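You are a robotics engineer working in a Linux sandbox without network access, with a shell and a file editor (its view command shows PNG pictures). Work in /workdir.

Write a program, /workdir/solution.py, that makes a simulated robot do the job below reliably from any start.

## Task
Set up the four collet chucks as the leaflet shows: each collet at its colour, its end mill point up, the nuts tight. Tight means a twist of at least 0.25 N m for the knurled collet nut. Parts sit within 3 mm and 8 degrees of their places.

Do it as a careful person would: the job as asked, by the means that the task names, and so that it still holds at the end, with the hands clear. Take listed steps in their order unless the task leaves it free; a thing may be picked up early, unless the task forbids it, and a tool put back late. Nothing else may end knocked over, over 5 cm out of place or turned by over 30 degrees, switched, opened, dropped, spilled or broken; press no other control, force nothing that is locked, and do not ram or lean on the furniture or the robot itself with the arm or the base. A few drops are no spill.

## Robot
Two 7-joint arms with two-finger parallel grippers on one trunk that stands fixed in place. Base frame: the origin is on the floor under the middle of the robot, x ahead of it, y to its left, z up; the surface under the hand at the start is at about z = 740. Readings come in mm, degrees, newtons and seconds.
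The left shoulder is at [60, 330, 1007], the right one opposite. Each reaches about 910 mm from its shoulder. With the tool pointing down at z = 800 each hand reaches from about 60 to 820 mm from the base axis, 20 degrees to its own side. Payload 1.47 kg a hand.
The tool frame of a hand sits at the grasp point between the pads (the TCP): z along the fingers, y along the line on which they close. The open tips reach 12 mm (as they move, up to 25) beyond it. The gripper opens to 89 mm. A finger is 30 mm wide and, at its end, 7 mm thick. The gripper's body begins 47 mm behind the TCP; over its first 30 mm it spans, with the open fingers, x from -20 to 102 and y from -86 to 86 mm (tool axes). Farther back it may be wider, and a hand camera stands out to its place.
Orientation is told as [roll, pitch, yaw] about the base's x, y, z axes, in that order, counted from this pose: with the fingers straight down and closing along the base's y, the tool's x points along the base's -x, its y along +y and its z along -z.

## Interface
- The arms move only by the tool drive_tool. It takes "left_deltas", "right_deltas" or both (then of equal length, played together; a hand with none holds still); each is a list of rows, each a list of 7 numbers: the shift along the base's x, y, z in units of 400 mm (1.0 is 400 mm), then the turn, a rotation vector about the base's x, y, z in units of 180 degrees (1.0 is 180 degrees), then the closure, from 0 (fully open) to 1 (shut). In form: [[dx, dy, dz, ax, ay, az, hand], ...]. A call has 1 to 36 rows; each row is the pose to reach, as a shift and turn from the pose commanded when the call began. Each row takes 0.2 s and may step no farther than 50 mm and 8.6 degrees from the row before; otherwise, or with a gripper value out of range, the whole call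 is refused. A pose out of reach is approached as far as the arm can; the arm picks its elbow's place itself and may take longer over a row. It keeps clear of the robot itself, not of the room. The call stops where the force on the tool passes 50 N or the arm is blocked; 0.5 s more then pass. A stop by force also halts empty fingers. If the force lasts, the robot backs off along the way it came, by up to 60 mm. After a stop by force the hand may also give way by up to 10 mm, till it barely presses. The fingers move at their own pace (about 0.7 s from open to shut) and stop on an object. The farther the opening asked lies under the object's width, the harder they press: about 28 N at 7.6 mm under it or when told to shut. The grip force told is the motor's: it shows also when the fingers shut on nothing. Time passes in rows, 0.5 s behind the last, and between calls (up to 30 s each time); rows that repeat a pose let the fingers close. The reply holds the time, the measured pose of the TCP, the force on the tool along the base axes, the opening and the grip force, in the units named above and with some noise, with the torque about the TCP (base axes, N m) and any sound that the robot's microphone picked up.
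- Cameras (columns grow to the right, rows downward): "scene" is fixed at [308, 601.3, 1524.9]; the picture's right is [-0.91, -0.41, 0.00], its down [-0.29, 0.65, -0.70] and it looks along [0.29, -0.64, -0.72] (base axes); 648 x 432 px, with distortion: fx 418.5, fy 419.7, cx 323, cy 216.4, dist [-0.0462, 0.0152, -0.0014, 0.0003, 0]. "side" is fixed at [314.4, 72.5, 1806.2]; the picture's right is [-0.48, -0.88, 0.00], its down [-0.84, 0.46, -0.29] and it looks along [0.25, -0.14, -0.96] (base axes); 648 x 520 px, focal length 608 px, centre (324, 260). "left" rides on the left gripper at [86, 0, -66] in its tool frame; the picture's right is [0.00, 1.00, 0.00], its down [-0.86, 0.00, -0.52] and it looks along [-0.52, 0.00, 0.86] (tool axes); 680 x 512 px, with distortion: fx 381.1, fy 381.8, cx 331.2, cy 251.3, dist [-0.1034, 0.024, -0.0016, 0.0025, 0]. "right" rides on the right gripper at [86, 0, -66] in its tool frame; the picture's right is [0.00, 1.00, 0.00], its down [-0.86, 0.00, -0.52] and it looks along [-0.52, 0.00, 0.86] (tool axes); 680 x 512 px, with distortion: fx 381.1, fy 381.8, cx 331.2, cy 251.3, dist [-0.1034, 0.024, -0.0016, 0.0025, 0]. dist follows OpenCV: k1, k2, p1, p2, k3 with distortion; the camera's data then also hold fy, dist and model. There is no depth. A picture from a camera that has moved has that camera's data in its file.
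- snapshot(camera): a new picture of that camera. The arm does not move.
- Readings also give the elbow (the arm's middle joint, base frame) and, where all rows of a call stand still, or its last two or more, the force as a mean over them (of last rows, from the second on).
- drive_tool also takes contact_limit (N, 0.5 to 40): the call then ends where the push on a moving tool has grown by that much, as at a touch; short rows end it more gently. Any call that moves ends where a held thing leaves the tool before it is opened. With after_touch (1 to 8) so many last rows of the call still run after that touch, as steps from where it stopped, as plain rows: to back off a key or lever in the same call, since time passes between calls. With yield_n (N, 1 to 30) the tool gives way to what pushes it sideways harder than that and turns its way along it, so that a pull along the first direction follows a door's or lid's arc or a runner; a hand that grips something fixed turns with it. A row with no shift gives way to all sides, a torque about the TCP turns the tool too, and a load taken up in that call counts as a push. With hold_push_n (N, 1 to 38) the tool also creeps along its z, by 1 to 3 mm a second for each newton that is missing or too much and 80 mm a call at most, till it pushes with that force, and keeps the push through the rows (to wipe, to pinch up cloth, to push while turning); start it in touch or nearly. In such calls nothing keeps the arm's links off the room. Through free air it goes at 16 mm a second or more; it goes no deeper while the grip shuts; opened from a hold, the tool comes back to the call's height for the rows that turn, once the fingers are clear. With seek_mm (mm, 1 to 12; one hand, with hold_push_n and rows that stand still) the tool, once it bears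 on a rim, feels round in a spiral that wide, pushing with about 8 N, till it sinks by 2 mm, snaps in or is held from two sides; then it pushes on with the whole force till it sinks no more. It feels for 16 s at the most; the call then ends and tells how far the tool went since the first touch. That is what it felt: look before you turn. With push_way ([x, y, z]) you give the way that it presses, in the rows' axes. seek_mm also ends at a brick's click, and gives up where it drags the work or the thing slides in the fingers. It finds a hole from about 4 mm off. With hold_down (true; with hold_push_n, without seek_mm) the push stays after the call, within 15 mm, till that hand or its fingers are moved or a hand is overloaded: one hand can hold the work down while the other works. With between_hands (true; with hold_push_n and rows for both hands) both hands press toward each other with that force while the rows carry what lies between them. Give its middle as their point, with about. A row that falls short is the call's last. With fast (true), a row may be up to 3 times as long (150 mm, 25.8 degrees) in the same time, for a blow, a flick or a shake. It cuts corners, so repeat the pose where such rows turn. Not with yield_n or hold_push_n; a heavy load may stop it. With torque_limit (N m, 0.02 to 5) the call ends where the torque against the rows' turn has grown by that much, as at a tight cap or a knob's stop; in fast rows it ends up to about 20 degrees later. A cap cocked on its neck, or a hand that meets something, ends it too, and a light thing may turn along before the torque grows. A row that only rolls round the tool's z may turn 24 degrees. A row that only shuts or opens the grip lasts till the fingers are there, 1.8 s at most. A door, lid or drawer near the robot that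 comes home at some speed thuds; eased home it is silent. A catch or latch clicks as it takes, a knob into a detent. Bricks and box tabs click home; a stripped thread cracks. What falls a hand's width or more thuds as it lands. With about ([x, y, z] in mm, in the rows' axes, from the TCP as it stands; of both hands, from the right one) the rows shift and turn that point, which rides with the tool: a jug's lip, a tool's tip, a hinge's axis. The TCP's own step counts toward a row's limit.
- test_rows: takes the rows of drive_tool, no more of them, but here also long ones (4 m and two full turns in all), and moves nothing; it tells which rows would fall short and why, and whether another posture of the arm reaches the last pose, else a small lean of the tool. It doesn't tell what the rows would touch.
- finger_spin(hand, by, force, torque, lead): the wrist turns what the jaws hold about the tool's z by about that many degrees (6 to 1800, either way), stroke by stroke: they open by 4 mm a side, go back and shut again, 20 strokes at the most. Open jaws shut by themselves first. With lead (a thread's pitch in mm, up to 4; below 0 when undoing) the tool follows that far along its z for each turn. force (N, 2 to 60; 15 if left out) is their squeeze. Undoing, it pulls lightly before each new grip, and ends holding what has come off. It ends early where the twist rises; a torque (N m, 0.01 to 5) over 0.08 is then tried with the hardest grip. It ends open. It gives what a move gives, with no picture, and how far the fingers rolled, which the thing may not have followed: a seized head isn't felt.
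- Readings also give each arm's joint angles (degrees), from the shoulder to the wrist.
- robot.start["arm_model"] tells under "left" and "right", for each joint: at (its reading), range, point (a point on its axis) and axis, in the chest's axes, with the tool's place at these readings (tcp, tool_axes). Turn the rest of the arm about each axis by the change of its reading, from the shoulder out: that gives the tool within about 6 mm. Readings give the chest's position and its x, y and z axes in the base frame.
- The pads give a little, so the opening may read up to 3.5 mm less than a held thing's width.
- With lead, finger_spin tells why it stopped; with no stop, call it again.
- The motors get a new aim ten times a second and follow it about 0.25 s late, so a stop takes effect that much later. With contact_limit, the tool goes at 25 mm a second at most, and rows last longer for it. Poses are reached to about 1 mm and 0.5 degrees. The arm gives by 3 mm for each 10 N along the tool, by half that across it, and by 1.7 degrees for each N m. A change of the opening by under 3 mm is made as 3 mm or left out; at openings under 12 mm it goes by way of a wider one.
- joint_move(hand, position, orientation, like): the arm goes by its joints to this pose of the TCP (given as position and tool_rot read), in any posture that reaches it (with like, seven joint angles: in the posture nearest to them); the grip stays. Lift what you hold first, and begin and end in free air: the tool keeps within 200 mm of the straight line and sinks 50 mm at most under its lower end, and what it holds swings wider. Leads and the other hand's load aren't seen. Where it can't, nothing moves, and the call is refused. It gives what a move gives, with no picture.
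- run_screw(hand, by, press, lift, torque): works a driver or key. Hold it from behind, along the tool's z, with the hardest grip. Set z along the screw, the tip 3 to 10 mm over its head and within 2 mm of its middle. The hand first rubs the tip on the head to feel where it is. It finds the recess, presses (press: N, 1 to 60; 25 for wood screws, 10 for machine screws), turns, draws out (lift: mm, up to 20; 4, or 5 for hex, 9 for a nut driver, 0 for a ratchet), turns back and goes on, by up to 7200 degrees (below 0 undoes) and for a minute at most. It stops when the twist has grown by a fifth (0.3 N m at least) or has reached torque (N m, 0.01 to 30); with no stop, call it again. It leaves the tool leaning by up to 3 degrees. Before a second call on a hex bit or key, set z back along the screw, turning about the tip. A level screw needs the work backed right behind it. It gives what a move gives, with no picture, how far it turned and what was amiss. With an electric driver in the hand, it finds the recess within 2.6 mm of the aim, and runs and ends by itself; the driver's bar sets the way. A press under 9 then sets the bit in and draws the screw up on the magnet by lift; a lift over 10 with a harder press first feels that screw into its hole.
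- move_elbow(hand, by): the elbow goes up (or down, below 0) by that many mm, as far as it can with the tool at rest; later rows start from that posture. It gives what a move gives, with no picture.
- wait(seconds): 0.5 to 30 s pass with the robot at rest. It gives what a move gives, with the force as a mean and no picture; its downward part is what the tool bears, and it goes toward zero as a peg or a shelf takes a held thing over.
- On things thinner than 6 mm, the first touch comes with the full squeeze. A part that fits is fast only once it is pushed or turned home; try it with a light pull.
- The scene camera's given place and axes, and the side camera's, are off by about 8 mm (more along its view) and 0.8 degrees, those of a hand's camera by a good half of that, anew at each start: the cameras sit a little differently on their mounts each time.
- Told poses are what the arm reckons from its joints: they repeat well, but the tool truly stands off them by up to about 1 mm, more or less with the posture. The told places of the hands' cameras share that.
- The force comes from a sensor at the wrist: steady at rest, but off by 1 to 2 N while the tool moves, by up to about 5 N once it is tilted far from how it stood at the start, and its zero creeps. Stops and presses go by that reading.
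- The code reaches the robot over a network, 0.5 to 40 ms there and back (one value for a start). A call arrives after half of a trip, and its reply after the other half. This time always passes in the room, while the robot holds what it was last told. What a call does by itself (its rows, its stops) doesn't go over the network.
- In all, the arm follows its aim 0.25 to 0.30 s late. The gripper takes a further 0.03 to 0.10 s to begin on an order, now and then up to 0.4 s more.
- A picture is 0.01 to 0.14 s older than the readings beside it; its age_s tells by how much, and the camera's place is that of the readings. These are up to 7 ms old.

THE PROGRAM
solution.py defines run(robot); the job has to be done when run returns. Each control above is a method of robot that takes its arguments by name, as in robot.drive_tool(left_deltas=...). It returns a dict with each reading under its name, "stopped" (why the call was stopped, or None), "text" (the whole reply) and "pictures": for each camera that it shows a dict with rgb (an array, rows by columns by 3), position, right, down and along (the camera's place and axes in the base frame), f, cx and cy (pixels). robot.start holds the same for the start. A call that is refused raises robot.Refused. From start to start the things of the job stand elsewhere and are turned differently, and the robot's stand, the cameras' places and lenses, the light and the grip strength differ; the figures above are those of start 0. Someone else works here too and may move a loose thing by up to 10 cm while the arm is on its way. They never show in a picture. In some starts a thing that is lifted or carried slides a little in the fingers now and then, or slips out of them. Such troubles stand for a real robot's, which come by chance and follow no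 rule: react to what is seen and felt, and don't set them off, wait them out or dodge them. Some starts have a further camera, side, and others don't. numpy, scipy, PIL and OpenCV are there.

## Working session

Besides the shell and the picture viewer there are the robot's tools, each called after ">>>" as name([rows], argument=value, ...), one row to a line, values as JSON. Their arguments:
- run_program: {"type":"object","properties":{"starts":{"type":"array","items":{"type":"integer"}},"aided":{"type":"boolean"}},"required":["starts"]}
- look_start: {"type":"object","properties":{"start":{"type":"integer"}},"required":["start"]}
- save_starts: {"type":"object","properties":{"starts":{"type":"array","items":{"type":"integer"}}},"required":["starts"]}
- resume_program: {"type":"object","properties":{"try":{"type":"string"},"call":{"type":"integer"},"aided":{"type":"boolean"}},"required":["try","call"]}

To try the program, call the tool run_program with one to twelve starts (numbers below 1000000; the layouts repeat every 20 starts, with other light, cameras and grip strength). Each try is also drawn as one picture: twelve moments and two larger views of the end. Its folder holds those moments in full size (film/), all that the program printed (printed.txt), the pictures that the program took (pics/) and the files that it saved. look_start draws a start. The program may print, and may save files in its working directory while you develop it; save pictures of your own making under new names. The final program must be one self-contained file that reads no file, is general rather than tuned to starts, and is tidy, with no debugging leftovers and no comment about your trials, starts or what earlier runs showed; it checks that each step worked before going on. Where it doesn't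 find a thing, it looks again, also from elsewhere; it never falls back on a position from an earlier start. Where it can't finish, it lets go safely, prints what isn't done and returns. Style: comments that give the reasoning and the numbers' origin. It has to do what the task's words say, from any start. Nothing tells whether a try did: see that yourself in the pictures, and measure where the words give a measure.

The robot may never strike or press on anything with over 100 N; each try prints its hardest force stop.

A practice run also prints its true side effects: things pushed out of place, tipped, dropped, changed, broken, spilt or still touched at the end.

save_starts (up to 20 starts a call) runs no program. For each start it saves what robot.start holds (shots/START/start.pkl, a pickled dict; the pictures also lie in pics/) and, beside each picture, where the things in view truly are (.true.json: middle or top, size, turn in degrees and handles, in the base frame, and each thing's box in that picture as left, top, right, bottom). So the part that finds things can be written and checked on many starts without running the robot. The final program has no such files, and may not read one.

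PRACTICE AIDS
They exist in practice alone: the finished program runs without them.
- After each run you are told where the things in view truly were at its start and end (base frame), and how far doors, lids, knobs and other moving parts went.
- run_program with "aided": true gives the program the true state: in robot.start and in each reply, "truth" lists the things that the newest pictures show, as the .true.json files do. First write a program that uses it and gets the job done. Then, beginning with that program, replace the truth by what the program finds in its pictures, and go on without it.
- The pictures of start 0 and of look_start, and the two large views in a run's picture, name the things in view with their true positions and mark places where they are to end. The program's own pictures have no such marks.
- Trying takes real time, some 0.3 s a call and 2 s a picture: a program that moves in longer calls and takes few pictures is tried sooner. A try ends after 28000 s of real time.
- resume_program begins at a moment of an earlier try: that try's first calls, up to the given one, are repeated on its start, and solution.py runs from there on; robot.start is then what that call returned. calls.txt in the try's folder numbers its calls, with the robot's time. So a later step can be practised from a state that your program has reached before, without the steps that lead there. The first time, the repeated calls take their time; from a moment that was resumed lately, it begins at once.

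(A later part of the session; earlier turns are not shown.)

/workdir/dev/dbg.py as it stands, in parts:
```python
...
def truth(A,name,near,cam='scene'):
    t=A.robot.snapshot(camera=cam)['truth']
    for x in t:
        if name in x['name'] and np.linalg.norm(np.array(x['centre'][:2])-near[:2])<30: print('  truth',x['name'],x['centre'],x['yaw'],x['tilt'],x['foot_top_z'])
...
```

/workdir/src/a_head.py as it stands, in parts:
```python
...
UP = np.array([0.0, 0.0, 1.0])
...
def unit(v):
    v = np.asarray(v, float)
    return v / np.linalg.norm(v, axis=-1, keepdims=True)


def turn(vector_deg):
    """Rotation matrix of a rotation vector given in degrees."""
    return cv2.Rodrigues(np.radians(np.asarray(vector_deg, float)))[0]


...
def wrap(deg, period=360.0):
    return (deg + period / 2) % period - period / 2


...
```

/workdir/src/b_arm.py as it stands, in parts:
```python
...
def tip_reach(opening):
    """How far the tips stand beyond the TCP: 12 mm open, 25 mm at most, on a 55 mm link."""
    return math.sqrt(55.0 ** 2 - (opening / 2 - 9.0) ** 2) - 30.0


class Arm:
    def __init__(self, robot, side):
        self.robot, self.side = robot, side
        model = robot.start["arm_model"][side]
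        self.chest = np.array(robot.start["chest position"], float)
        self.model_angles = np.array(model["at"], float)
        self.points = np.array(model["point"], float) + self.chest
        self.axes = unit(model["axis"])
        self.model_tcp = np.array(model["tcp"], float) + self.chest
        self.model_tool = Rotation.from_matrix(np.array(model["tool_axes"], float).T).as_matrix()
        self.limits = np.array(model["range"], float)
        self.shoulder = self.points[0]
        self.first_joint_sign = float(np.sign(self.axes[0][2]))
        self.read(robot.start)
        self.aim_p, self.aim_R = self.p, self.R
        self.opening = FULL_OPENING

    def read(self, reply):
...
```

```bash
cd /workdir; cat > src/c_view.py <<'E'

# ---------------------------------------------------------------- pictures

# Colours as (log R/G, log B/G) with their spread; these ratios hardly change with the light.
TINTS = {"red": (0.82, -0.09, 0.22), "yellow": (0.17, -1.0, 0.22), "green": (-0.55, -0.42, 0.15),
         "blue": (-0.37, 0.47, 0.22), "gold": (0.2, -0.7, 0.22), "wood": (0.26, -0.25, 0.12),
         "mat": (-0.24, -0.1, 0.12), "grey": (0.01, -0.02, 0.12)}


def ramp(x, low, high):
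    return np.clip((x - low) / (high - low), 0, 1)


def box_corners(low, high):
    return np.array([[x, y, z] for x in (low[0], high[0]) for y in (low[1], high[1]) for z in (low[2], high[2])], float)


class View:
    """A hand camera's picture without distortion, and where it was taken from."""

    BORDER = 36  # the corners move out this far when the distortion is taken away

    def __init__(self, picture, mount, own):
        """mount: the camera's shared correction (shift, turn). own: convex hulls of the hand and its load."""
        self.mount = mount
        self.told_place = np.array(picture["position"], float)
        self.told_axes = Rotation.from_matrix(np.array([picture[k] for k in ("right", "down", "along")], float).T).as_matrix()
        self.focal = np.array([picture["f"], picture.get("fy", picture["f"])], float)
        lens = np.array([[self.focal[0], 0, picture["cx"]], [0, self.focal[1], picture["cy"]], [0, 0, 1]])
        self.centre = lens[:2, 2] + self.BORDER
        plain = lens.copy()
        plain[:2, 2] = self.centre
        height, width = picture["rgb"].shape[:2]
        size = (width + 2 * self.BORDER, height + 2 * self.BORDER)
        u, v = cv2.initUndistortRectifyMap(lens, np.array(picture.get("dist", [0.0] * 5), float), None, plain, size, cv2.CV_32FC1)
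        rgb = cv2.remap(np.asarray(picture["rgb"], np.uint8), u, v, cv2.INTER_CUBIC, borderMode=cv2.BORDER_REPLICATE)
        # Logarithms make an edge on a black nut count as much as one on a bright face; 12 counts damp the grain.
        logs = np.log(cv2.GaussianBlur(rgb.astype(np.float32), (0, 0), 0.7) + 12)
        self.logs = np.round((logs - 2.4) * 79).astype(np.uint8)
        self.free = np.uint8(255) * ((u > 2) & (u < width - 3) & (v > 2) & (v < height - 3))
        for hull in own:
            front = hull[(hull - self.pose()[0]) @ self.pose()[1][:, 2] > 5]
            if len(front) > 2:
                cv2.fillConvexPoly(self.free, cv2.convexHull(np.round(self.project(front)).astype(np.int32)), 0)
        self.free = cv2.erode(self.free, np.ones((7, 7), np.uint8))
        self.maps = {}

    def pose(self, mount=None):
        mount = self.mount if mount is None else mount
        return self.told_place + self.told_axes @ mount[:3], self.told_axes @ turn(mount[3:])

    def project(self, points, mount=None):
        place, axes = self.pose(mount)
        local = (points - place) @ axes
        return local[..., :2] / np.maximum(local[..., 2:], 1e-3) * self.focal + self.centre

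    @staticmethod
    def pick(image, pixels):
        """The image's values at (column, row) pairs; 0 outside."""
        pixels = np.clip(pixels, -9, 9999).astype(np.float32)
        values = cv2.remap(image, pixels.reshape(-1, pixels.shape[-2], 2), None, cv2.INTER_LINEAR)
        return values.reshape(pixels.shape[:-1] + image.shape[2:]).astype(np.float32)

    def shows(self, points):
        return self.pick(self.free, self.project(points)) > 250

    def likeness(self, colour):
        """Map (0 to 255) of how much each pixel looks like a colour, or like "dark" or "bright" metal."""
        if colour not in self.maps:
            logs = self.logs.astype(np.float32) / 79
            red, blue = logs[..., 0] - logs[..., 1], logs[..., 2] - logs[..., 1]
            r, b, spread = TINTS.get(colour, TINTS["grey"])
            value = np.exp(-0.5 * np.square((np.square(red - r) + np.square(blue - b)) / spread ** 2 / 2))
            if colour not in TINTS:
                # The green mat is the yardstick for brightness.
                mat = (self.likeness("mat") > 128) & (self.free > 0)
                light = logs[..., 1] - (np.median(logs[..., 1][mat]) if mat.sum() > 5000 else 2.45)
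                value = ramp(-light, 0.2, 0.7) * np.maximum(value, ramp(-light, 1.0, 1.3)) if colour == "dark" \
                    else ramp(light, -0.15, 0.3) * value
            self.maps[colour] = np.uint8(255 * value)
        return self.maps[colour]

    def edge_field(self, blur):
        """Edge directions as doubled angles (cos, sin), from -127 to 127: plain texture averages out."""
        if blur not in self.maps:
            logs = self.logs.astype(np.float32) / 79
            gx, gy = cv2.Scharr(logs, -1, 1, 0) / 32, cv2.Scharr(logs, -1, 0, 1) / 32
            xx, yy, xy = (cv2.GaussianBlur(cv2.transform(g, np.full((1, 3), 1 / 3)), (0, 0), 0.7) for g in (gx * gx, gy * gy, gx * gy))
            field = np.dstack([xx - yy, 2 * xy]) / (xx + yy + 0.04 ** 2)[..., None]  # slopes under 4 % a pixel are faint
            self.maps[blur] = np.uint8(128.5 + 127 * cv2.GaussianBlur(field, (0, 0), blur))
        return self.maps[blur]

    def find_edges(self, points, tangents, reach):
        """For points on a model's edges: the nearest clear edge across each, within reach (pixels).
        Gives the edge's pixel, the direction across it and a weight (0 where there is none)."""
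        pixels = self.project(points)
        along = unit(self.project(points + 0.1 * tangents) - pixels + 1e-9)
        across = along @ np.array([[0.0, 1.0], [-1.0, 0.0]])
        steps = np.arange(-reach - 1.5, reach + 1.51, 0.5)
        line = pixels[:, None] + steps[:, None] * across[:, None]
        profile = sum(self.pick(self.logs, line + k * along[:, None]) for k in (-1.2, 0, 1.2)) / (3 * 79)
        slope = np.sqrt(np.mean(np.square(profile[:, 3:] - profile[:, :-3]), axis=2)) / 1.5
        steps = steps[:-3] + 0.75
        peaks = (slope[:, 1:-1] >= slope[:, :-2]) & (slope[:, 1:-1] > slope[:, 2:])
        merit = peaks * np.sqrt(slope[:, 1:-1]) * np.exp(-0.5 * (steps[1:-1] / reach) ** 2)
        rows, best = np.arange(len(points)), merit.argmax(1) + 1
        before, top, after = (slope[rows, best + k] for k in (-1, 0, 1))
        offset = steps[best] + np.clip(0.25 * (before - after) / np.minimum(before - 2 * top + after, -1e-9), -0.5, 0.5)
        found = pixels + offset[:, None] * across
        weight = ramp(top, 0.015, 0.06) * (merit.max(1) > 0) * (self.pick(self.free, found) > 250)
        return found, across, weight


def fit_edges(views, values, edges, reaches, stiffness):
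    """Move a model onto the edges in the pictures.
    edges(values, view) gives a function of the values and the camera's mount: the seen points and their tangents.
    stiffness holds each value to where it began (pixels a unit). Also gives the share of points that met an edge."""
    start, values = np.array(values, float), np.array(values, float)
    stiffness = np.broadcast_to(stiffness, start.shape) ** 2
    for reach in reaches:
        rows, gaps, weights = [], [], []
        for view in views:
            model = edges(values, view)
            points, tangents, mount = model(values)
            seen = view.shows(points) if len(points) else []
            if np.sum(seen) < 4:
                continue
            found, across, weight = view.find_edges(points[seen], tangents[seen], reach)

            def gap(changed):
                moved, _, mount = model(changed)
                return np.sum((view.project(moved[seen], mount) - found) * across, axis=1)

            gaps.append(gap(values))
            rows.append(np.array([(gap(values + 0.01 * step) - gaps[-1]) / 0.01 for step in np.eye(len(values))]).T)
            weights.append(weight)
        if not rows:
            return values, 0.0
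        rows, gaps, weights = np.vstack(rows), np.concatenate(gaps), np.concatenate(weights)
        change = np.zeros(len(values))
        for _ in range(4):
            trust = weights / (1 + ((gaps + rows @ change) / (0.4 * reach)) ** 2)
            change = -np.linalg.solve(rows.T @ (trust[:, None] * rows) + np.diag(stiffness),
                                      rows.T @ (trust * gaps) + stiffness * (values - start))
        values += change
    return values, float(np.mean(weights * (np.abs(gaps + rows @ change) < 1.2)))
E
cat > dev/v1.py <<'E'
import sys,pickle,glob,time,os
for f in ('a_head','b_arm','c_view','d_things'):
    if os.path.exists(f'/workdir/src/{f}.py'): exec(compile(open(f'/workdir/src/{f}.py').read(),f,'exec'))
np.set_printoptions(precision=2,suppress=True,linewidth=200)
def load(f,mount=None):
    p=pickle.load(open(f,'rb'))
    v=View(p,np.zeros(6) if mount is None else mount,[box_corners(*b)@p['tR'].T+p['tp'] for b in hand_boxes(p['w'])])
    v.name=f.split('/')[-1][:-4]; v.tp,v.tR,v.w,v.truth=p['tp'],p['tR'],p['w'],p['truth']
    return v
def rgb(v,g=0.75): return (255*(np.clip(np.exp(v.logs/79+2.4)-12,0,255)/255)**g).astype(np.uint8)[:,:,::-1].copy()
def sheet(ims,nc,out='dev/v.png'):
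    H=max(i.shape[0] for i in ims); W=max(i.shape[1] for i in ims); nr=-(-len(ims)//nc); M=np.zeros((H*nr,W*nc,3),np.uint8)
    for k,i in enumerate(ims):
        if i.ndim==2: i=np.dstack([i]*3)
        M[k//nc*H:k//nc*H+i.shape[0],k%nc*W:k%nc*W+i.shape[1]]=i
    cv2.imwrite(out,M)
E
python3 - <<'E'
import re
s=open('/workdir/src/b_arm.py').read()
s=s.replace('''class Arm:''','''def hand_boxes(opening):
    """The hand as boxes (low and high corner) in its tool frame, measured in pictures of it."""
    tip, half = tip_reach(opening), opening / 2
    boxes = [((-26, -50, -150), (26, 50, -44)),      # palm
             ((-40, -40, -200), (40, 40, -75)),      # motor and wrist
             ((-58, -25, -118), (-30, 25, -80)),     # plug
             ((38, -22, -126), (110, 22, -62))]      # camera
    for low, high in (((-15, half, tip - 24), (15, half + 8, tip)),             # finger tip
                      ((-15, half, tip - 62), (15, half + 15, tip - 24)),       # finger
                      ((-19, half - 8, -85), (19, half + 42, tip - 58))):       # knuckle
        boxes += [(low, high), ((low[0], -high[1], low[2]), (high[0], -low[1], high[2]))]
    return boxes


class Arm:''')
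open('/workdir/src/b_arm.py','w').write(s)
E
cat > dev/ex11.py <<'E'
exec(open('dev/v1.py').read())
ims=[]
for f in ['runs/013_start42/right_s1','runs/013_start31/left_p0','runs/013_start31/left_h0','runs/013_start34/right_p4','runs/013_start34/right_p6','runs/013_start21/right_h6']:
    v=load(f+'.pkl'); im=rgb(v,0.5); c,_=cv2.findContours(v.free,cv2.RETR_LIST,cv2.CHAIN_APPROX_NONE); cv2.drawContours(im,c,-1,(0,255,255),1); print(v.w)
    ims.append(cv2.resize(im,None,fx=.7,fy=.7,interpolation=cv2.INTER_AREA))
sheet(ims,3)
E
python3 dev/ex11.py
```

```text
88.7
53.9
31.7
47.2
27.5
6.1
```

View /workdir/dev/v.png

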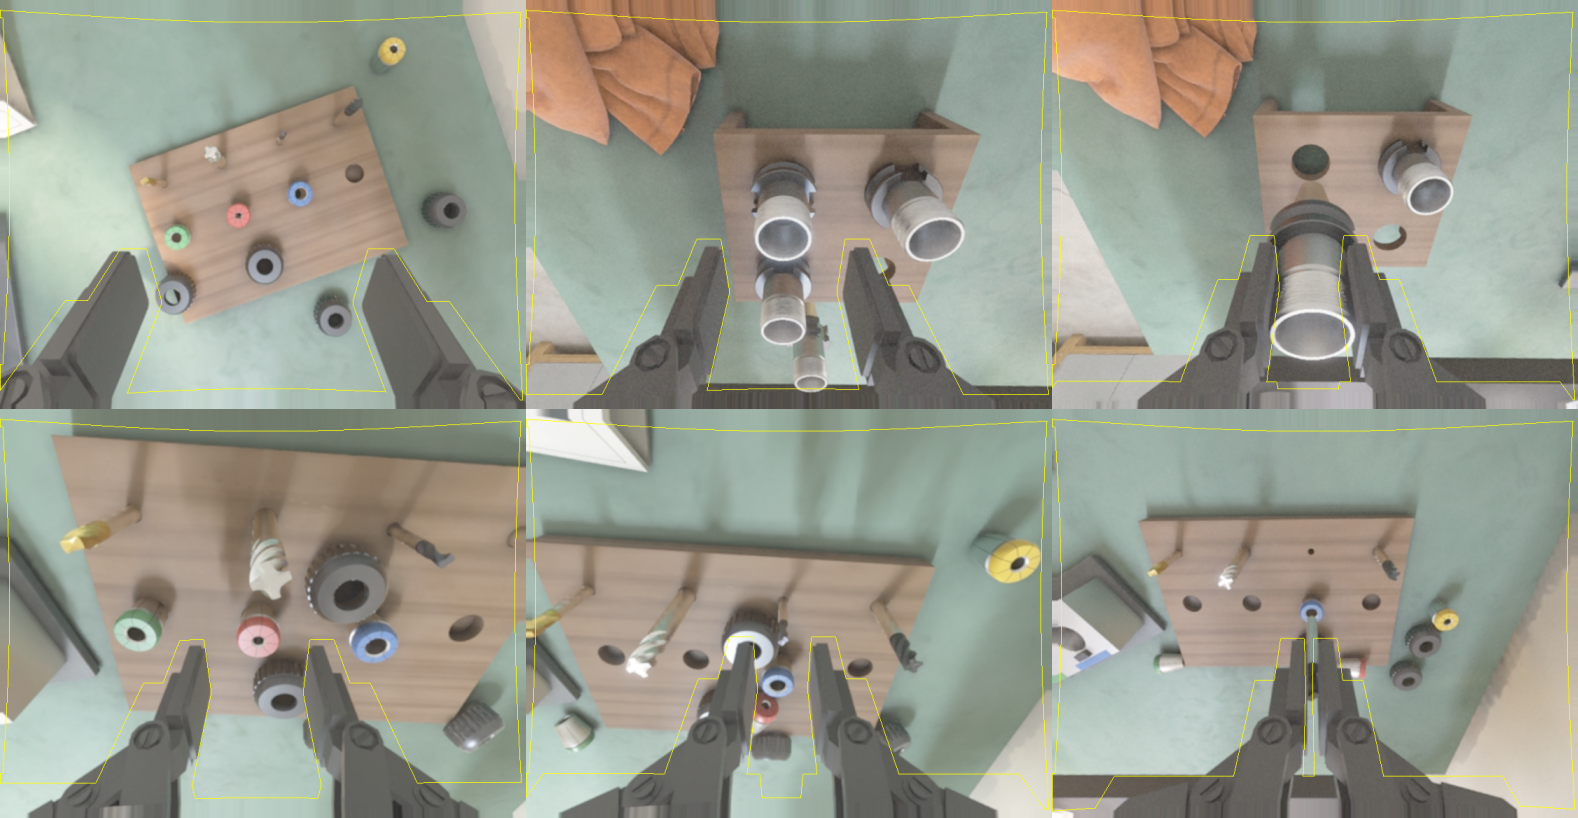

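```bash
cd /workdir; cat > src/d_things.py <<'E'

# ---------------------------------------------------------------- block, tray and rack

TABLE = 740.0
COLOURS = ("red", "yellow", "green", "blue")   # along the block, which labels them 6, 8, 10 and 12 mm
SOCKETS = (-105.0, -35.0, 35.0, 105.0)
# Half length, half width and height of the top face, all measured in calibrated pictures.
FIXTURES = {"block": (140.0, 35.0, 802.0), "tray": (132.5, 94.0, 756.0), "rack": (85.0, 79.0, 804.0)}
BLOCK_PLATE = (152.0, 55.0, 748.0)
AREA = np.array([[200.0, -720.0], [960.0, 720.0]])   # what the two arms can see of the bench


def area_grid(cell):
    x, y = np.meshgrid(*(np.arange(*AREA[:, k], cell) for k in (0, 1)), indexing="ij")
    return np.dstack([x, y, np.zeros_like(x)])


def stroke(a, b, step=5.0):
    """Points and tangents on a straight edge in the plane z = 0, clear of its corners."""
    a, b = np.array([*a, 0.0]), np.array([*b, 0.0])
    n = max(1, round(np.linalg.norm(b - a) / step))
    return np.c_[a + np.outer((np.arange(n) + 0.5) / n, b - a), np.tile(unit(b - a), (n, 1))]


class Fixture:
    def __init__(self, name, pose):
        self.name, self.pose = name, np.array(pose, float)   # x, y and the yaw of its length
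        self.length, self.width, self.top = FIXTURES[name]
        a, b = self.length, self.width
        corners = [(-a, -b), (a, -b), (a, b), (-a, b), (-a, -b)]
        edges = [stroke(*pair) for pair in zip(corners, corners[1:])]
        if name == "block":
            for x in SOCKETS:   # the colour tabs are 48 by 8 mm
                edges += [stroke((x - 24, -27), (x + 24, -27))]
                edges += [stroke((x + end, -28.5), (x + end, -33.5), 1.7) for end in (-24, 24)]
        self.edges = np.vstack(edges)

    def place(self, local, pose=None):
        """Base coordinates of points given from the middle of the top face."""
        x, y, yaw = self.pose if pose is None else pose
        return np.asarray(local, float) @ turn(UP * yaw).T + [x, y, self.top]

    def local(self, points):
        return (points - self.place([0, 0, 0])) @ turn(UP * self.pose[2])

    def socket(self, index):
        return self.place([SOCKETS[index], 0, 0])

    def hides(self, points, eye):
        """Whether the top face lies between the eye and each of the points."""
        share = (self.top - points[..., 2:]) / (eye[2] - points[..., 2:])
        crossing = np.abs(self.local(points + share * (eye - points)))
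        return (share[..., 0] > 0) & (crossing[..., 0] < self.length) & (crossing[..., 1] < self.width)

    def fit(self, views, reaches, calibrate=False):
        """Fit the pose to the edges in the views, and with calibrate also the mount of the camera that took them."""
        def edges(_, view):
            return lambda v: (self.place(self.edges[:, :3], v[:3]), self.edges[:, 3:] @ turn(UP * v[2]).T,
                              v[3:] if calibrate else view.mount)

        if calibrate:
            values, share = fit_edges(views, np.r_[self.pose, views[0].mount], edges, reaches, [0.1] * 6 + [2.0] * 3)
            views[0].mount[:] = values[3:]
        else:
            values, share = fit_edges(views, self.pose, edges, reaches, 0.1)
        self.pose = values[:3]
        return share


def find_fixture(name, views):
    """Slide the top face's pattern of colours over the bench at every turn. None if it fits nowhere."""
    a, b, top = FIXTURES[name]
    if name == "block":
        spots = [(colour, x + dx, -31, 1 / 12) for colour, x in zip(COLOURS, SOCKETS) for dx in (-16, 0, 16)]
    else:
        rim = [(x, y) for x in np.linspace(-1, 1, 6) for y in np.linspace(-1, 1, 6) if max(abs(x), abs(y)) == 1]
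        spots = [("wood", x * (a - 9), y * (b - 9), 1 / 20) for x, y in rim]
        spots += [("wood", x * (a + 12), y * (b + 12), -1 / 20) for x, y in rim]
    cell = 4.0
    grid = area_grid(cell) + UP * top
    totals, count = {colour: 0.0 for colour, *_ in spots}, 1e-3
    for view in views:
        pixels = view.project(grid)
        seen = view.pick(view.free, pixels) / 255
        count = count + seen
        for colour in totals:
            totals[colour] = totals[colour] + seen * view.pick(view.likeness(colour), pixels) / 255
    pad = 50
    layers = {colour: np.pad(cv2.GaussianBlur(total / np.maximum(count, 1), (0, 0), 1.0), pad) for colour, total in totals.items()}
    best = (-1.0, None)
    for yaw in range(0, 360 if name == "block" else 180, 2):
        score = np.zeros(grid.shape[:2], np.float32)
        for colour, x, y, weight in spots:
            i, j = pad + np.round((turn(UP * yaw) @ [x, y, 0])[:2] / cell).astype(int)
            score += weight * layers[colour][i:i + score.shape[0], j:j + score.shape[1]]
        at = np.unravel_index(score.argmax(), score.shape)
        best = max(best, (float(score[at]), (*grid[at][:2], yaw)))
    print(name, round(best[0], 2), end=" ")
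    return Fixture(name, best[1]) if best[0] > 0.2 else None
E
cat > dev/ex12.py <<'E'
exec(open('dev/v1.py').read())
M={}
for d in sorted(glob.glob('runs/01[13]_start*')):
    if not os.path.exists(d+'/right_b0.pkl'): continue
    th=pickle.load(open(d+'/truth.pk','rb')); B=[t for t in th if 'block' in t['name']][0]; tb=np.r_[B['centre'][:2],B['yaw']]
    m={s:np.zeros(6) for s in('left','right')}
    V={s:[load(f,m[s]) for f in sorted(glob.glob(f'{d}/{s}_s?.pkl'))] for s in m}
    t0=time.time(); b=find_fixture('block',V['left']+V['right']); print(d[-8:],b.pose-tb,round(time.time()-t0,1))
    for s in m:
        W=[load(f,m[s]) for f in sorted(glob.glob(f'{d}/{s}_b?.pkl'))]
        t0=time.time(); c=Fixture('block',b.pose); sh=c.fit(W+V[s],(10,8,6,4,3,2,1.5),True); ref=m[s].copy()
        print('   ',s,len(W),round(sh,2),c.pose-tb,m[s],round(time.time()-t0,1),end=' ')
        rng=np.random.default_rng(0); o=[]
        for k in range(5):
            m[s][:]=ref+rng.normal(size=6)*[4,4,4,.6,.6,.6]; e=Fixture('block',b.pose+rng.normal(size=3)*[2,2,1]); sh2=e.fit(W+V[s],(10,8,6,4,3,2,1.5),True); o.append(f'{sh2:.2f}/{np.abs(m[s]-ref)[:3].max():.1f}')
        print(*o); m[s][:]=ref
    A=V['left']+V['right']; fx={}
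    for n in('tray','rack'):
        f=find_fixture(n,A); p0=f.pose.copy(); sh=f.fit(A,(6,4,3,2)); print(p0,f.pose,round(sh,2),end=' '); fx[n]=f.pose
    print(); c.fit(A,(3,2)); fx['block']=c.pose; M[d]=dict(m,**fx)
pickle.dump(M,open('dev/cal.pk','wb'))
E
python3 dev/ex12.py
```

```text
block 0.43 1_start0 [  1.   1. 360.] 0.2
    left 5 0.16 [ -1.39   1.86 359.51] [-2.    1.46  2.4  -0.06  0.46  0.15] 0.1 0.31/1.8 0.24/6.3 0.31/3.5 0.16/2.4 0.19/4.4
    right 5 0.23 [  0.42  -0.02 359.4 ] [ 1.66  0.41  2.63  0.1  -0.13  0.32] 0.1 0.22/3.0 0.18/6.7 0.31/1.7 0.22/5.2 0.22/3.9
tray 0.81 [ 584. -276.   90.] [ 584.97 -277.92   90.  ] 0.37 rack 0.79 [572. 324.  90.] [572.84 322.7   89.83] 0.44 
block 0.4 _start12 [ 2. -3.  0.] 0.2
    left 5 0.19 [ 2.75 -2.15  0.98] [-1.18  1.68 -0.56  0.28  0.21 -0.19] 0.1 0.26/1.6 0.15/4.3 0.19/5.5 0.22/2.7 0.19/1.9
    right 5 0.35 [ 0.3  -0.35 -0.56] [ 0.2  -0.55 -0.69  0.07  0.12  0.28] 0.1 0.57/0.9 0.20/2.5 0.48/1.6 0.23/3.0 0.21/2.6
tray 0.86 [ 632. -228.   90.] [ 633.34 -229.37   90.07] 0.69 rack 0.73 [620. 388.  98.] [620.18 387.98  96.4 ] 0.18 
block 0.39 _start18 [ -1.   2. 362.] 0.2
    left 5 0.21 [  0.83   0.82 361.83] [-1.02  0.47  1.41 -0.2   0.09 -0.4 ] 0.1 0.23/2.8 0.19/4.8 0.33/2.0 0.25/3.7 0.29/5.2
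    right 5 0.22 [  0.58   0.3  360.44] [ 1.2   1.32 -0.11  0.38 -0.23 -0.15] 0.1 0.24/4.2 0.17/5.4 0.21/2.6 0.19/3.0 0.14/3.5
tray 0.8 [ 636. -364.   88.] [ 635.93 -364.38   88.88] 0.46 rack 0.52 [608. 216.  92.] [605.78 216.8   92.16] 0.29 
block 0.48 _start21 [  3.  -5. 358.] 0.2
    left 5 0.2 [ -0.24   0.94 359.6 ] [ 0.96  0.31  0.03  0.   -0.27  0.06] 0.1 0.15/1.9 0.17/4.8 0.20/3.5 0.26/2.6 0.23/3.6
    right 5 0.46 [ -0.25   0.41 359.89] [-2.24  0.31 -4.14  0.13  0.35 -0.13] 0.1 0.51/0.5 0.20/5.7 0.61/1.3 0.29/1.8 0.18/2.5
tray 0.88 [ 640. -224.   90.] [ 640.64 -224.74   90.34] 0.37 rack 0.8 [624. 372.  90.] [623.28 371.79  89.83] 0.3 
block 0.38 _start24 [  4.   0. 359.] 0.2
    left 5 0.16 [ -0.75  -0.96 359.99] [-0.89 -2.58  3.92 -0.73  0.28  0.01] 0.1 0.21/1.9 0.23/4.0 0.28/2.6 0.32/5.9 0.21/1.1
    right 5 0.15 [  1.71  -1.3  358.81] [ 0.3   0.55  0.07  0.12 -0.03  0.11] 0.1 0.15/1.8 0.16/4.5 0.16/3.0 0.19/3.8 0.18/3.5
tray 0.81 [ 632. -228.   88.] [ 633.29 -227.31   89.24] 0.32 rack 0.79 [624. 368.  90.] [623.3  372.42  89.77] 0.44 
block 0.56 _start27 [  3.  -1. 360.] 0.2
    left 5 0.25 [ -1.48  -1.02 360.01] [ 1.85  0.39 -0.73  0.08 -0.19  0.22] 0.1 0.23/3.4 0.48/6.0 0.27/0.5 0.13/3.2 0.18/3.0
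    right 5 0.21 [ -0.61   1.19 361.24] [-5.69 -1.3  -0.78 -0.25  0.91 -0.62] 0.1 0.44/3.0 0.30/3.7 0.34/3.0 0.36/1.8 0.20/2.4
tray 0.76 [ 636. -332.   90.] [ 635.9  -332.01   89.26] 0.33 rack 0.67 [624. 272.  88.] [623.63 267.41  88.9 ] 0.29 
block 0.55 _start31 [-1. -5.  1.] 0.2
    left 4 0.19 [-0.65 -3.11  2.54] [ 0.64  1.8  -0.48  0.39 -0.15  0.19] 0.0 0.29/2.8 0.28/6.3 0.29/1.2 0.33/4.6 0.32/3.0
    right 5 0.25 [ 0.46 -0.2   0.26] [-0.1   0.18  1.22  0.07 -0.31  0.18] 0.1 0.46/1.8 0.21/5.8 0.58/0.8 0.33/2.9 0.23/3.5
tray 0.87 [ 632. -380.   90.] [ 634.67 -381.79   89.82] 0.74 rack 0.71 [616. 216.  92.] [617.19 220.7   90.26] 0.48 
block 0.39 _start34 [ -5.   1. 360.] 0.2
    left 5 0.24 [ -3.84   1.91 361.43] [ 0.17  0.56  0.11  0.03  0.01 -0.2 ] 0.1 0.24/3.4 0.30/5.5 0.26/2.4 0.21/3.5 0.25/3.2
    right 5 0.37 [  0.07  -0.39 360.05] [ 1.82 -1.31 -3.38 -0.17 -0.37 -0.01] 0.1 0.38/3.0 0.21/4.7 0.42/3.2 0.25/2.0 0.15/3.0
tray 0.85 [ 628. -272.   86.] [ 626.81 -274.71   86.49] 0.53 rack 0.72 [600. 328.  98.] [601.92 328.66  98.27] 0.36 
block 0.42 _start42 [  7.   0. 360.] 0.2
    left 5 0.22 [  5.17  -1.69 360.44] [-1.39 -1.88  1.58 -0.24  0.27 -0.11] 0.1 0.15/1.8 0.26/5.3 0.17/3.8 0.23/3.7 0.23/3.3
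    right 5 0.22 [  0.02   0.34 360.01] [ 2.93  1.52  1.66  0.06 -0.62 -0.26] 0.1 0.23/3.5 0.20/3.9 0.37/3.1 0.20/4.2 0.24/3.1
tray 0.88 [ 636. -380.   90.] [ 637.64 -377.55   90.7 ] 0.44 rack 0.67 [628. 208.  94.] [628.8  211.06  93.26] 0.35 
block 0.47 _start53 [ 1. -3.  0.] 0.2
    left 5 0.14 [ 1.28 -0.39  1.51] [ 0.71 -0.92 -0.1  -0.27 -0.23 -0.18] 0.1 0.18/2.7 0.30/6.7 0.19/3.4 0.39/5.1 0.15/3.7
    right 5 0.43 [ 0.11 -0.81 -0.51] [-0.58 -1.46  3.69 -0.09  0.03  0.  ] 0.1 0.81/1.4 0.17/5.1 0.70/0.6 0.30/4.0 0.17/4.4
tray 0.87 [ 584. -280.   90.] [ 585.18 -280.2    89.97] 0.76 rack 0.81 [568. 336.  86.] [569.29 337.9   87.4 ] 0.53 
block 0.56 _start75 [0. 0. 0.] 0.2
    left 5 0.7 [0.03 0.51 0.5 ] [ 1.5  -0.12 -0.4  -0.16 -0.15 -0.23] 0.1 0.63/0.8 0.19/4.8 0.77/1.5 0.27/3.3 0.17/2.8
    right 5 0.18 [ 0.4   0.02 -1.4 ] [-0.12 -0.01  0.73  0.04 -0.08  0.13] 0.1 0.26/2.7 0.17/3.1 0.31/0.4 0.23/3.1 0.26/2.0
tray 0.8 [ 628. -232.   88.] [ 629.99 -231.41   89.56] 0.41 rack 0.79 [620. 368.  90.] [620.71 369.84  89.83] 0.57 
block 0.43 _start97 [2. 0. 2.] 0.2
    left 5 0.29 [-0.99 -0.17  0.86] [-1.8   1.55  0.18  0.28  0.26 -0.09] 0.1 0.33/2.4 0.25/4.4 0.22/5.4 0.18/4.3 0.32/1.7
    right 5 0.4 [ 0.92 -0.    0.22] [-0.53 -0.06  3.1  -0.04 -0.17 -0.26] 0.1 0.70/4.4 0.18/3.8 0.50/3.1 0.33/1.5 0.19/3.1
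tray 0.83 [ 584. -328.   88.] [ 585.76 -330.83   89.92] 0.45 rack 0.65 [556. 260.  94.] [555.96 258.83  94.43] 0.45 
```

```bash
cd /workdir; python3 - <<'E'
s=open('/workdir/src/c_view.py').read()
s=s.replace('''    def find_edges(self, points, tangents, reach):
        """For points on a model's edges: the nearest clear edge across each, within reach (pixels).
        Gives the edge's pixel, the direction across it and a weight (0 where there is none)."""
        pixels = self.project(points)
        along = unit(self.project(points + 0.1 * tangents) - pixels + 1e-9)
''','''    def find_edges(self, pixels, along, reach):
        """For pixels on a model's edges: the nearest clear edge across each, within reach (pixels).
        Gives the edge's pixel, the direction across it and a weight (0 where there is none)."""
''').replace("np.arange(len(points)), merit","np.arange(len(pixels)), merit")
s=s.replace('''            seen = view.shows(points) if len(points) else []
            if np.sum(seen) < 4:
                continue
            found, across, weight = view.find_edges(points[seen], tangents[seen], reach)
''','''            pixels = view.project(points, mount)
            seen = view.pick(view.free, pixels) > 250
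            if np.sum(seen) < 4:
                continue
            along = unit(view.project(points + 0.1 * tangents, mount) - pixels + 1e-9)
            found, across, weight = view.find_edges(pixels[seen], along[seen], reach)
''')
open('/workdir/src/c_view.py','w').write(s)
E
python3 dev/ex12.py
```

```text
block 0.43 1_start0 [  1.   1. 360.] 0.2
    left 5 0.95 [ -0.36   0.33 359.54] [0.91 4.53 1.68 0.02 0.26 0.03] 0.1 0.95/0.0 0.95/0.0 0.95/0.0 0.95/0.0 0.96/0.0
    right 5 0.93 [  0.35   0.05 359.55] [ 4.31 -0.57 11.99  0.26 -0.05  0.29] 0.1 0.93/0.0 0.93/0.1 0.93/0.1 0.93/0.0 0.93/0.1
tray 0.83 [ 584. -280.   90.] [ 585.87 -279.62   90.07] 0.76 rack 0.81 [568. 320.  88.] [570.41 319.88  89.89] 0.64 
block 0.4 _start12 [ 2. -3.  0.] 0.2
    left 5 0.94 [ 1.38  0.44 -0.32] [-0.98  7.02 -7.78  0.18  0.15 -0.19] 0.1 0.94/0.0 0.34/12.9 0.94/0.1 0.94/0.0 0.50/1.2
    right 5 0.99 [ 0.11 -0.32 -0.33] [-0.18 -1.   -2.61  0.17  0.43  0.19] 0.1 0.99/0.0 0.89/0.2 0.99/0.1 0.99/0.0 0.99/0.1
tray 0.87 [ 632. -228.   90.] [ 634.68 -230.2    90.02] 0.77 rack 0.79 [616. 388.  96.] [614.86 389.51  95.26] 0.63 
block 0.39 _start18 [ -1.   2. 362.] 0.2
    left 5 0.8 [ -0.05   0.07 359.73] [ 0.71  2.04  6.04 -0.36 -0.64  0.8 ] 0.1 0.80/0.1 0.80/0.2 0.80/0.0 0.80/0.1 0.80/0.0
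    right 5 0.84 [  0.27   0.32 360.33] [ 4.59 -1.27  5.07 -0.11  0.04 -0.12] 0.1 0.84/0.0 0.84/0.1 0.84/0.0 0.84/0.0 0.84/0.0
tray 0.81 [ 636. -368.   88.] [ 635.89 -366.94   88.68] 0.85 rack 0.51 [604. 216.  92.] [603.97 216.85  91.6 ] 0.43 
block 0.48 _start21 [  3.  -5. 358.] 0.2
    left 5 0.82 [ -0.51   0.79 359.6 ] [ 6.64  3.8   7.21 -0.17 -0.89 -0.  ] 0.1 0.83/0.1 0.20/3.5 0.82/0.1 0.83/0.1 0.81/0.3
    right 5 0.74 [  0.13   0.25 359.65] [-0.35  1.88 -7.32  0.53 -0.17 -0.02] 0.1 0.74/0.0 0.38/6.1 0.74/0.1 0.74/0.0 0.37/4.1
tray 0.9 [ 640. -224.   90.] [ 642.25 -223.73   90.43] 0.73 rack 0.79 [620. 368.  90.] [619.45 370.13  89.49] 0.5 
block 0.38 _start24 [  4.   0. 359.] 0.2
    left 5 0.91 [ -0.18  -0.1  360.2 ] [ 0.31  2.55  5.67 -0.55  0.19 -0.32] 0.1 0.91/0.0 0.49/1.4 0.91/0.0 0.45/5.2 0.43/4.4
    right 5 0.56 [ -0.62  -0.57 359.68] [ 6.24 -0.09 11.24  0.81 -1.07  0.19] 0.1 0.60/3.0 0.42/13.5 0.60/3.0 0.38/10.4 0.27/8.2
tray 0.87 [ 636. -228.   90.] [ 634.5  -228.78   90.3 ] 0.51 rack 0.78 [616. 368.  90.] [619.13 370.47  90.17] 0.44 
block 0.56 _start27 [  3.  -1. 360.] 0.2
    left 5 0.95 [ -0.12  -0.18 359.9 ] [-4.56  3.9   0.42 -0.19 -0.05  0.47] 0.1 0.95/0.0 0.47/4.5 0.95/0.0 0.95/0.0 0.53/5.4
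    right 5 0.96 [ -0.65  -0.05 360.  ] [-1.67 -0.82 -4.93 -0.09 -0.58 -0.07] 0.1 0.96/0.0 0.41/13.7 0.96/0.1 0.32/9.9 0.39/7.4
tray 0.82 [ 636. -328.   90.] [ 635.25 -329.07   90.12] 0.88 rack 0.69 [620. 276.  90.] [620.08 276.03  90.07] 0.28 
block 0.55 _start31 [-1. -5.  1.] 0.2
    left 4 0.28 [-1.07 -2.48  1.4 ] [ 1.5  -8.41 -0.41 -1.57 -0.52  0.05] 0.0 0.84/5.7 0.44/10.6 0.84/5.8 0.77/5.6 0.48/5.5
    right 5 0.98 [-0.58 -0.46  0.38] [-1.54 -0.44  1.33 -0.18 -0.4   0.14] 0.1 0.98/0.0 0.31/5.5 0.98/0.0 0.41/5.3 0.35/6.4
tray 0.86 [ 632. -380.   90.] [ 634.24 -379.64   90.02] 0.93 rack 0.69 [616. 220.  92.] [616.93 222.39  90.66] 0.42 
block 0.39 _start34 [ -5.   1. 360.] 0.2
    left 5 0.63 [ -0.76   0.14 360.29] [-0.08 -0.91 -6.93  0.18  0.45  0.19] 0.1 0.88/1.3 0.31/3.1 0.88/1.3 0.88/1.3 0.88/1.3
    right 5 0.81 [  0.37  -0.73 360.1 ] [ 1.29 -1.58 -9.46  0.06 -0.21 -0.13] 0.1 0.81/0.0 0.49/6.6 0.81/0.1 0.81/0.1 0.80/0.2
tray 0.9 [ 632. -276.   86.] [ 629.93 -275.77   86.61] 0.76 rack 0.74 [604. 328.  98.] [604.84 327.08  98.19] 0.68 
block 0.42 _start42 [  7.   0. 360.] 0.2
    left 5 0.36 [  4.02  -1.69 359.64] [ 3.08 -5.55  3.94 -1.05 -0.9   0.52] 0.1 0.33/4.6 0.91/10.0 0.34/7.7 0.43/10.7 0.30/7.6
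    right 5 0.96 [ -0.19  -0.16 360.17] [ 0.1   0.56  6.85 -0.67  0.06 -0.63] 0.1 0.95/0.0 0.37/3.9 0.68/0.9 0.96/0.1 0.95/0.0
tray 0.89 [ 636. -376.   90.] [ 635.22 -378.92   90.05] 0.86 rack 0.69 [628. 208.  94.] [628.31 210.21  93.33] 0.34 
block 0.47 _start53 [ 1. -3.  0.] 0.2
    left 5 0.84 [ 0.12 -0.68 -1.1 ] [-4.8   1.13  2.52 -0.47  0.14  0.63] 0.1 0.84/0.0 0.33/10.3 0.84/0.1 0.84/0.1 0.82/1.1
    right 5 0.96 [ 0.35 -0.93 -0.49] [-0.05 -1.45  4.35  0.01 -0.11 -0.02] 0.1 0.96/0.0 0.49/2.3 0.96/0.1 0.95/0.0 0.95/0.1
tray 0.87 [ 584. -280.   90.] [ 585.72 -280.07   89.99] 0.73 rack 0.79 [568. 340.  88.] [567.41 338.6   87.21] 0.36 
block 0.56 _start75 [0. 0. 0.] 0.2
    left 5 0.93 [0.07 0.39 0.49] [ 0.58  0.74 -1.03  0.    0.12 -0.26] 0.1 0.93/0.0 0.93/0.1 0.93/0.0 0.93/0.0 0.93/0.0
    right 5 0.82 [-1.54  1.14  0.78] [-3.99 -3.98  0.83  0.35  0.14 -0.3 ] 0.1 0.82/0.0 0.81/1.1 0.82/0.1 0.81/0.0 0.52/4.9
tray 0.82 [ 636. -228.   90.] [ 635.09 -229.68   90.1 ] 0.68 rack 0.79 [620. 368.  90.] [620.47 369.87  89.75] 0.56 
block 0.43 _start97 [2. 0. 2.] 0.2
    left 5 0.96 [0.5  0.15 0.22] [-6.68 -2.33 -4.32  0.27  0.64  0.5 ] 0.1 0.96/0.0 0.96/0.0 0.96/0.1 0.96/0.0 0.96/0.1
    right 5 0.98 [ 0.95 -0.06  0.2 ] [-1.37  0.12  7.43 -0.08 -0.31 -0.28] 0.1 0.98/0.0 0.98/0.1 0.98/0.0 0.98/0.0 0.98/0.0
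tray 0.83 [ 584. -328.   88.] [ 585.28 -329.74   90.  ] 0.91 rack 0.69 [556. 264.  96.] [558.56 260.74  93.8 ] 0.75 
```

```bash
cd /workdir; python3 - <<'E'
s=open('/workdir/src/d_things.py').read()
old=s[s.index('    def hides(self'):s.index('def find_fixture')]
new='''    def corners(self):
        return self.place([[x * self.length, y * self.width, 0] for x, y in ((-1, -1), (1, -1), (1, 1), (-1, 1))])

    def fit(self, views, reaches):
        """Move the pose onto the edges in the views; gives the share of the edges that was found."""
        def edges(_, view):
            return lambda pose: (self.place(self.edges[:, :3], pose), self.edges[:, 3:] @ turn(UP * pose[2]).T, view.mount)

        self.pose, share = fit_edges(views, self.pose, edges, reaches, 0.1)
        return share

    def calibrate(self, views):
        """Fit the pose together with the mount of the one camera that took the views.
        The mount may be 10 mm off, enough to mistake one edge for the next, so the fit begins from several guesses."""
        def edges(*_):
            return lambda v: (self.place(self.edges[:, :3], v[:3]), self.edges[:, 3:] @ turn(UP * v[2]).T, v[3:])

        stiffness = [0.1] * 6 + [2.0] * 3
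        guesses = np.r_[self.pose, views[0].mount] + np.random.default_rng(0).normal(size=(20, 9)) * [3, 3, 1, 3, 3, 6, 0, 0, 0]
        guesses[0] = np.r_[self.pose, views[0].mount]
        values = max((fit_edges(views, guess, edges, (10, 7, 5, 3), stiffness) for guess in guesses), key=lambda fit: fit[1])[0]
        values, share = fit_edges(views, values, edges, (3, 2, 1.5), stiffness)
        self.pose, views[0].mount[:] = values[:3], values[3:]
        return share


'''
s=s.replace(old,new).replace('    print(name, round(best[0], 2), end=" ")\n','')
open('/workdir/src/d_things.py','w').write(s)
E
cat > dev/ex12.py <<'E'
exec(open('dev/v1.py').read())
M={}
for d in sorted(glob.glob('runs/01[13]_start*')):
    if not os.path.exists(d+'/right_b0.pkl'): continue
    th=pickle.load(open(d+'/truth.pk','rb')); B=[t for t in th if 'block' in t['name']][0]; tb=np.r_[B['centre'][:2],B['yaw']]
    m={s:np.zeros(6) for s in('left','right')}
    V={s:[load(f,m[s]) for f in sorted(glob.glob(f'{d}/{s}_s?.pkl'))] for s in m}
    t0=time.time(); b=find_fixture('block',V['left']+V['right']); print(d[-8:],end=' ')
    for s in m:
        W=[load(f,m[s]) for f in sorted(glob.glob(f'{d}/{s}_b?.pkl'))]
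        t0=time.time(); c=Fixture('block',b.pose); sh=c.calibrate(W+V[s]); e=c.pose-tb; e[2]=wrap(e[2])
        print(s,round(sh,2),e,m[s],round(time.time()-t0,1),end=' ')
    A=V['left']+V['right']; fx={}
    for n in('tray','rack'):
        f=find_fixture(n,A); p0=f.pose.copy(); sh=f.fit(A,(6,4,3,2)); fx[n]=f.pose
    print(); c.fit(A,(3,2)); fx['block']=c.pose; M[d]=dict(m,**fx)
pickle.dump(M,open('dev/cal.pk','wb'))
E
python3 dev/ex12.py
cat > dev/ex13.py <<'E'
exec(open('dev/v1.py').read())
M=pickle.load(open('dev/cal.pk','rb')); out={}
for d in M:
    if not os.path.exists(d+'/truth2.pk'): continue
    th=pickle.load(open(d+'/truth2.pk','rb'))
    V=[load(f,M[d][f.split('/')[-1].split('_')[0]]) for f in sorted(glob.glob(d+'/*_c??.pkl'))]
    for t in th:
        if t['tilt']<3 and 'nut' not in t['name']: continue
        c=np.array(t['centre'],float); W=[v for v in V if v.shows(c[None]+[[0,0,0],[25,0,0],[-25,0,0],[0,25,0],[0,-25,0]]).all()]
        if not W: continue
        v=min(W,key=lambda v:np.linalg.norm(v.pose()[0]-c)); dist=np.linalg.norm(v.pose()[0]-c)
        if dist>260: continue
        k=t['name'].split()[-1]; r={'mill':50,'chuck':65,'nut':32,'collet':26}[k]*381/dist; u=v.project(c)
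        im=cv2.warpAffine(rgb(v),np.array([[95/r,0,95-u[0]*95/r],[0,95/r,95-u[1]*95/r]]),(190,190),flags=cv2.INTER_CUBIC)
        cv2.putText(im,f"{d[-2:]} {t['name'][:6]} t{t['tilt']} z{c[2]:.0f}",(2,12),0,0.42,(0,255,255),1); out.setdefault(k,[]).append(im)
print({k:len(v) for k,v in out.items()})
sheet(out['mill'][:16]+out['collet'][:8]+out['nut'][:16]+out['chuck'][:8],8)
E
python3 dev/ex13.py
```

```text
1_start0 left 0.95 [-0.36  0.33 -0.46] [0.91 4.53 1.68 0.02 0.26 0.03] 0.8 right 0.93 [ 0.35  0.05 -0.45] [ 4.31 -0.55 11.99  0.26 -0.05  0.29] 0.8 
_start12 left 0.94 [ 1.38  0.44 -0.32] [-0.96  7.03 -7.78  0.18  0.15 -0.19] 0.8 right 0.99 [ 0.11 -0.32 -0.33] [-0.19 -0.99 -2.61  0.17  0.43  0.2 ] 0.7 
_start18 left 0.8 [-0.04  0.06 -0.29] [ 0.68  1.93  6.06 -0.39 -0.64  0.82] 0.7 right 0.84 [0.27 0.32 0.33] [ 4.59 -1.27  5.07 -0.11  0.04 -0.12] 0.8 
_start21 left 0.82 [-0.51  0.79 -0.4 ] [ 6.68  3.77  7.22 -0.18 -0.89  0.  ] 1.0 right 0.74 [ 0.13  0.25 -0.35] [-0.33  1.92 -7.32  0.53 -0.17 -0.02] 0.8 
_start24 left 0.91 [-0.19 -0.1   0.2 ] [ 0.3   2.51  5.68 -0.56  0.19 -0.32] 1.0 right 0.6 [-0.6  -0.48  0.02] [ 3.21 -1.36 11.23  0.51 -0.33  0.06] 0.7 
_start27 left 0.95 [-0.12 -0.18 -0.1 ] [-4.56  3.89  0.42 -0.19 -0.05  0.48] 0.9 right 0.96 [-0.65 -0.06 -0.  ] [-1.65 -0.84 -4.92 -0.09 -0.58 -0.07] 0.8 
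_start31 left 0.96 [-0.01  0.49  0.53] [-1.29 -1.43 -1.49  0.15 -0.02 -0.43] 0.5 right 0.98 [-0.58 -0.46  0.38] [-1.53 -0.44  1.33 -0.18 -0.4   0.14] 1.0 
_start34 left 0.88 [-0.01 -0.19  0.16] [ 1.24 -1.69 -7.43  0.23  0.22  0.25] 0.9 right 0.81 [ 0.37 -0.73  0.1 ] [ 1.3  -1.57 -9.46  0.06 -0.21 -0.13] 0.9 
_start42 left 0.91 [-0.14 -0.58 -0.02] [-6.94  2.81  6.67 -0.62  0.12  0.31] 0.8 right 0.96 [-0.19 -0.16  0.17] [ 0.1   0.53  6.85 -0.68  0.06 -0.63] 0.8 
_start53 left 0.85 [ 0.12 -0.68 -1.1 ] [-4.82  1.08  2.52 -0.48  0.15  0.63] 0.8 right 0.95 [ 0.36 -0.93 -0.49] [-0.05 -1.44  4.35  0.01 -0.11 -0.02] 0.8 
_start75 left 0.93 [0.07 0.39 0.49] [ 0.58  0.74 -1.03  0.    0.12 -0.26] 1.0 right 0.82 [-1.53  1.14  0.78] [-3.99 -3.94  0.82  0.36  0.14 -0.3 ] 0.6 
_start97 left 0.96 [0.49 0.15 0.22] [-6.69 -2.31 -4.32  0.28  0.64  0.5 ] 0.8 right 0.98 [ 0.95 -0.06  0.2 ] [-1.37  0.12  7.43 -0.08 -0.31 -0.28] 0.8 
{'chuck': 8, 'collet': 7, 'mill': 11, 'nut': 15}
```

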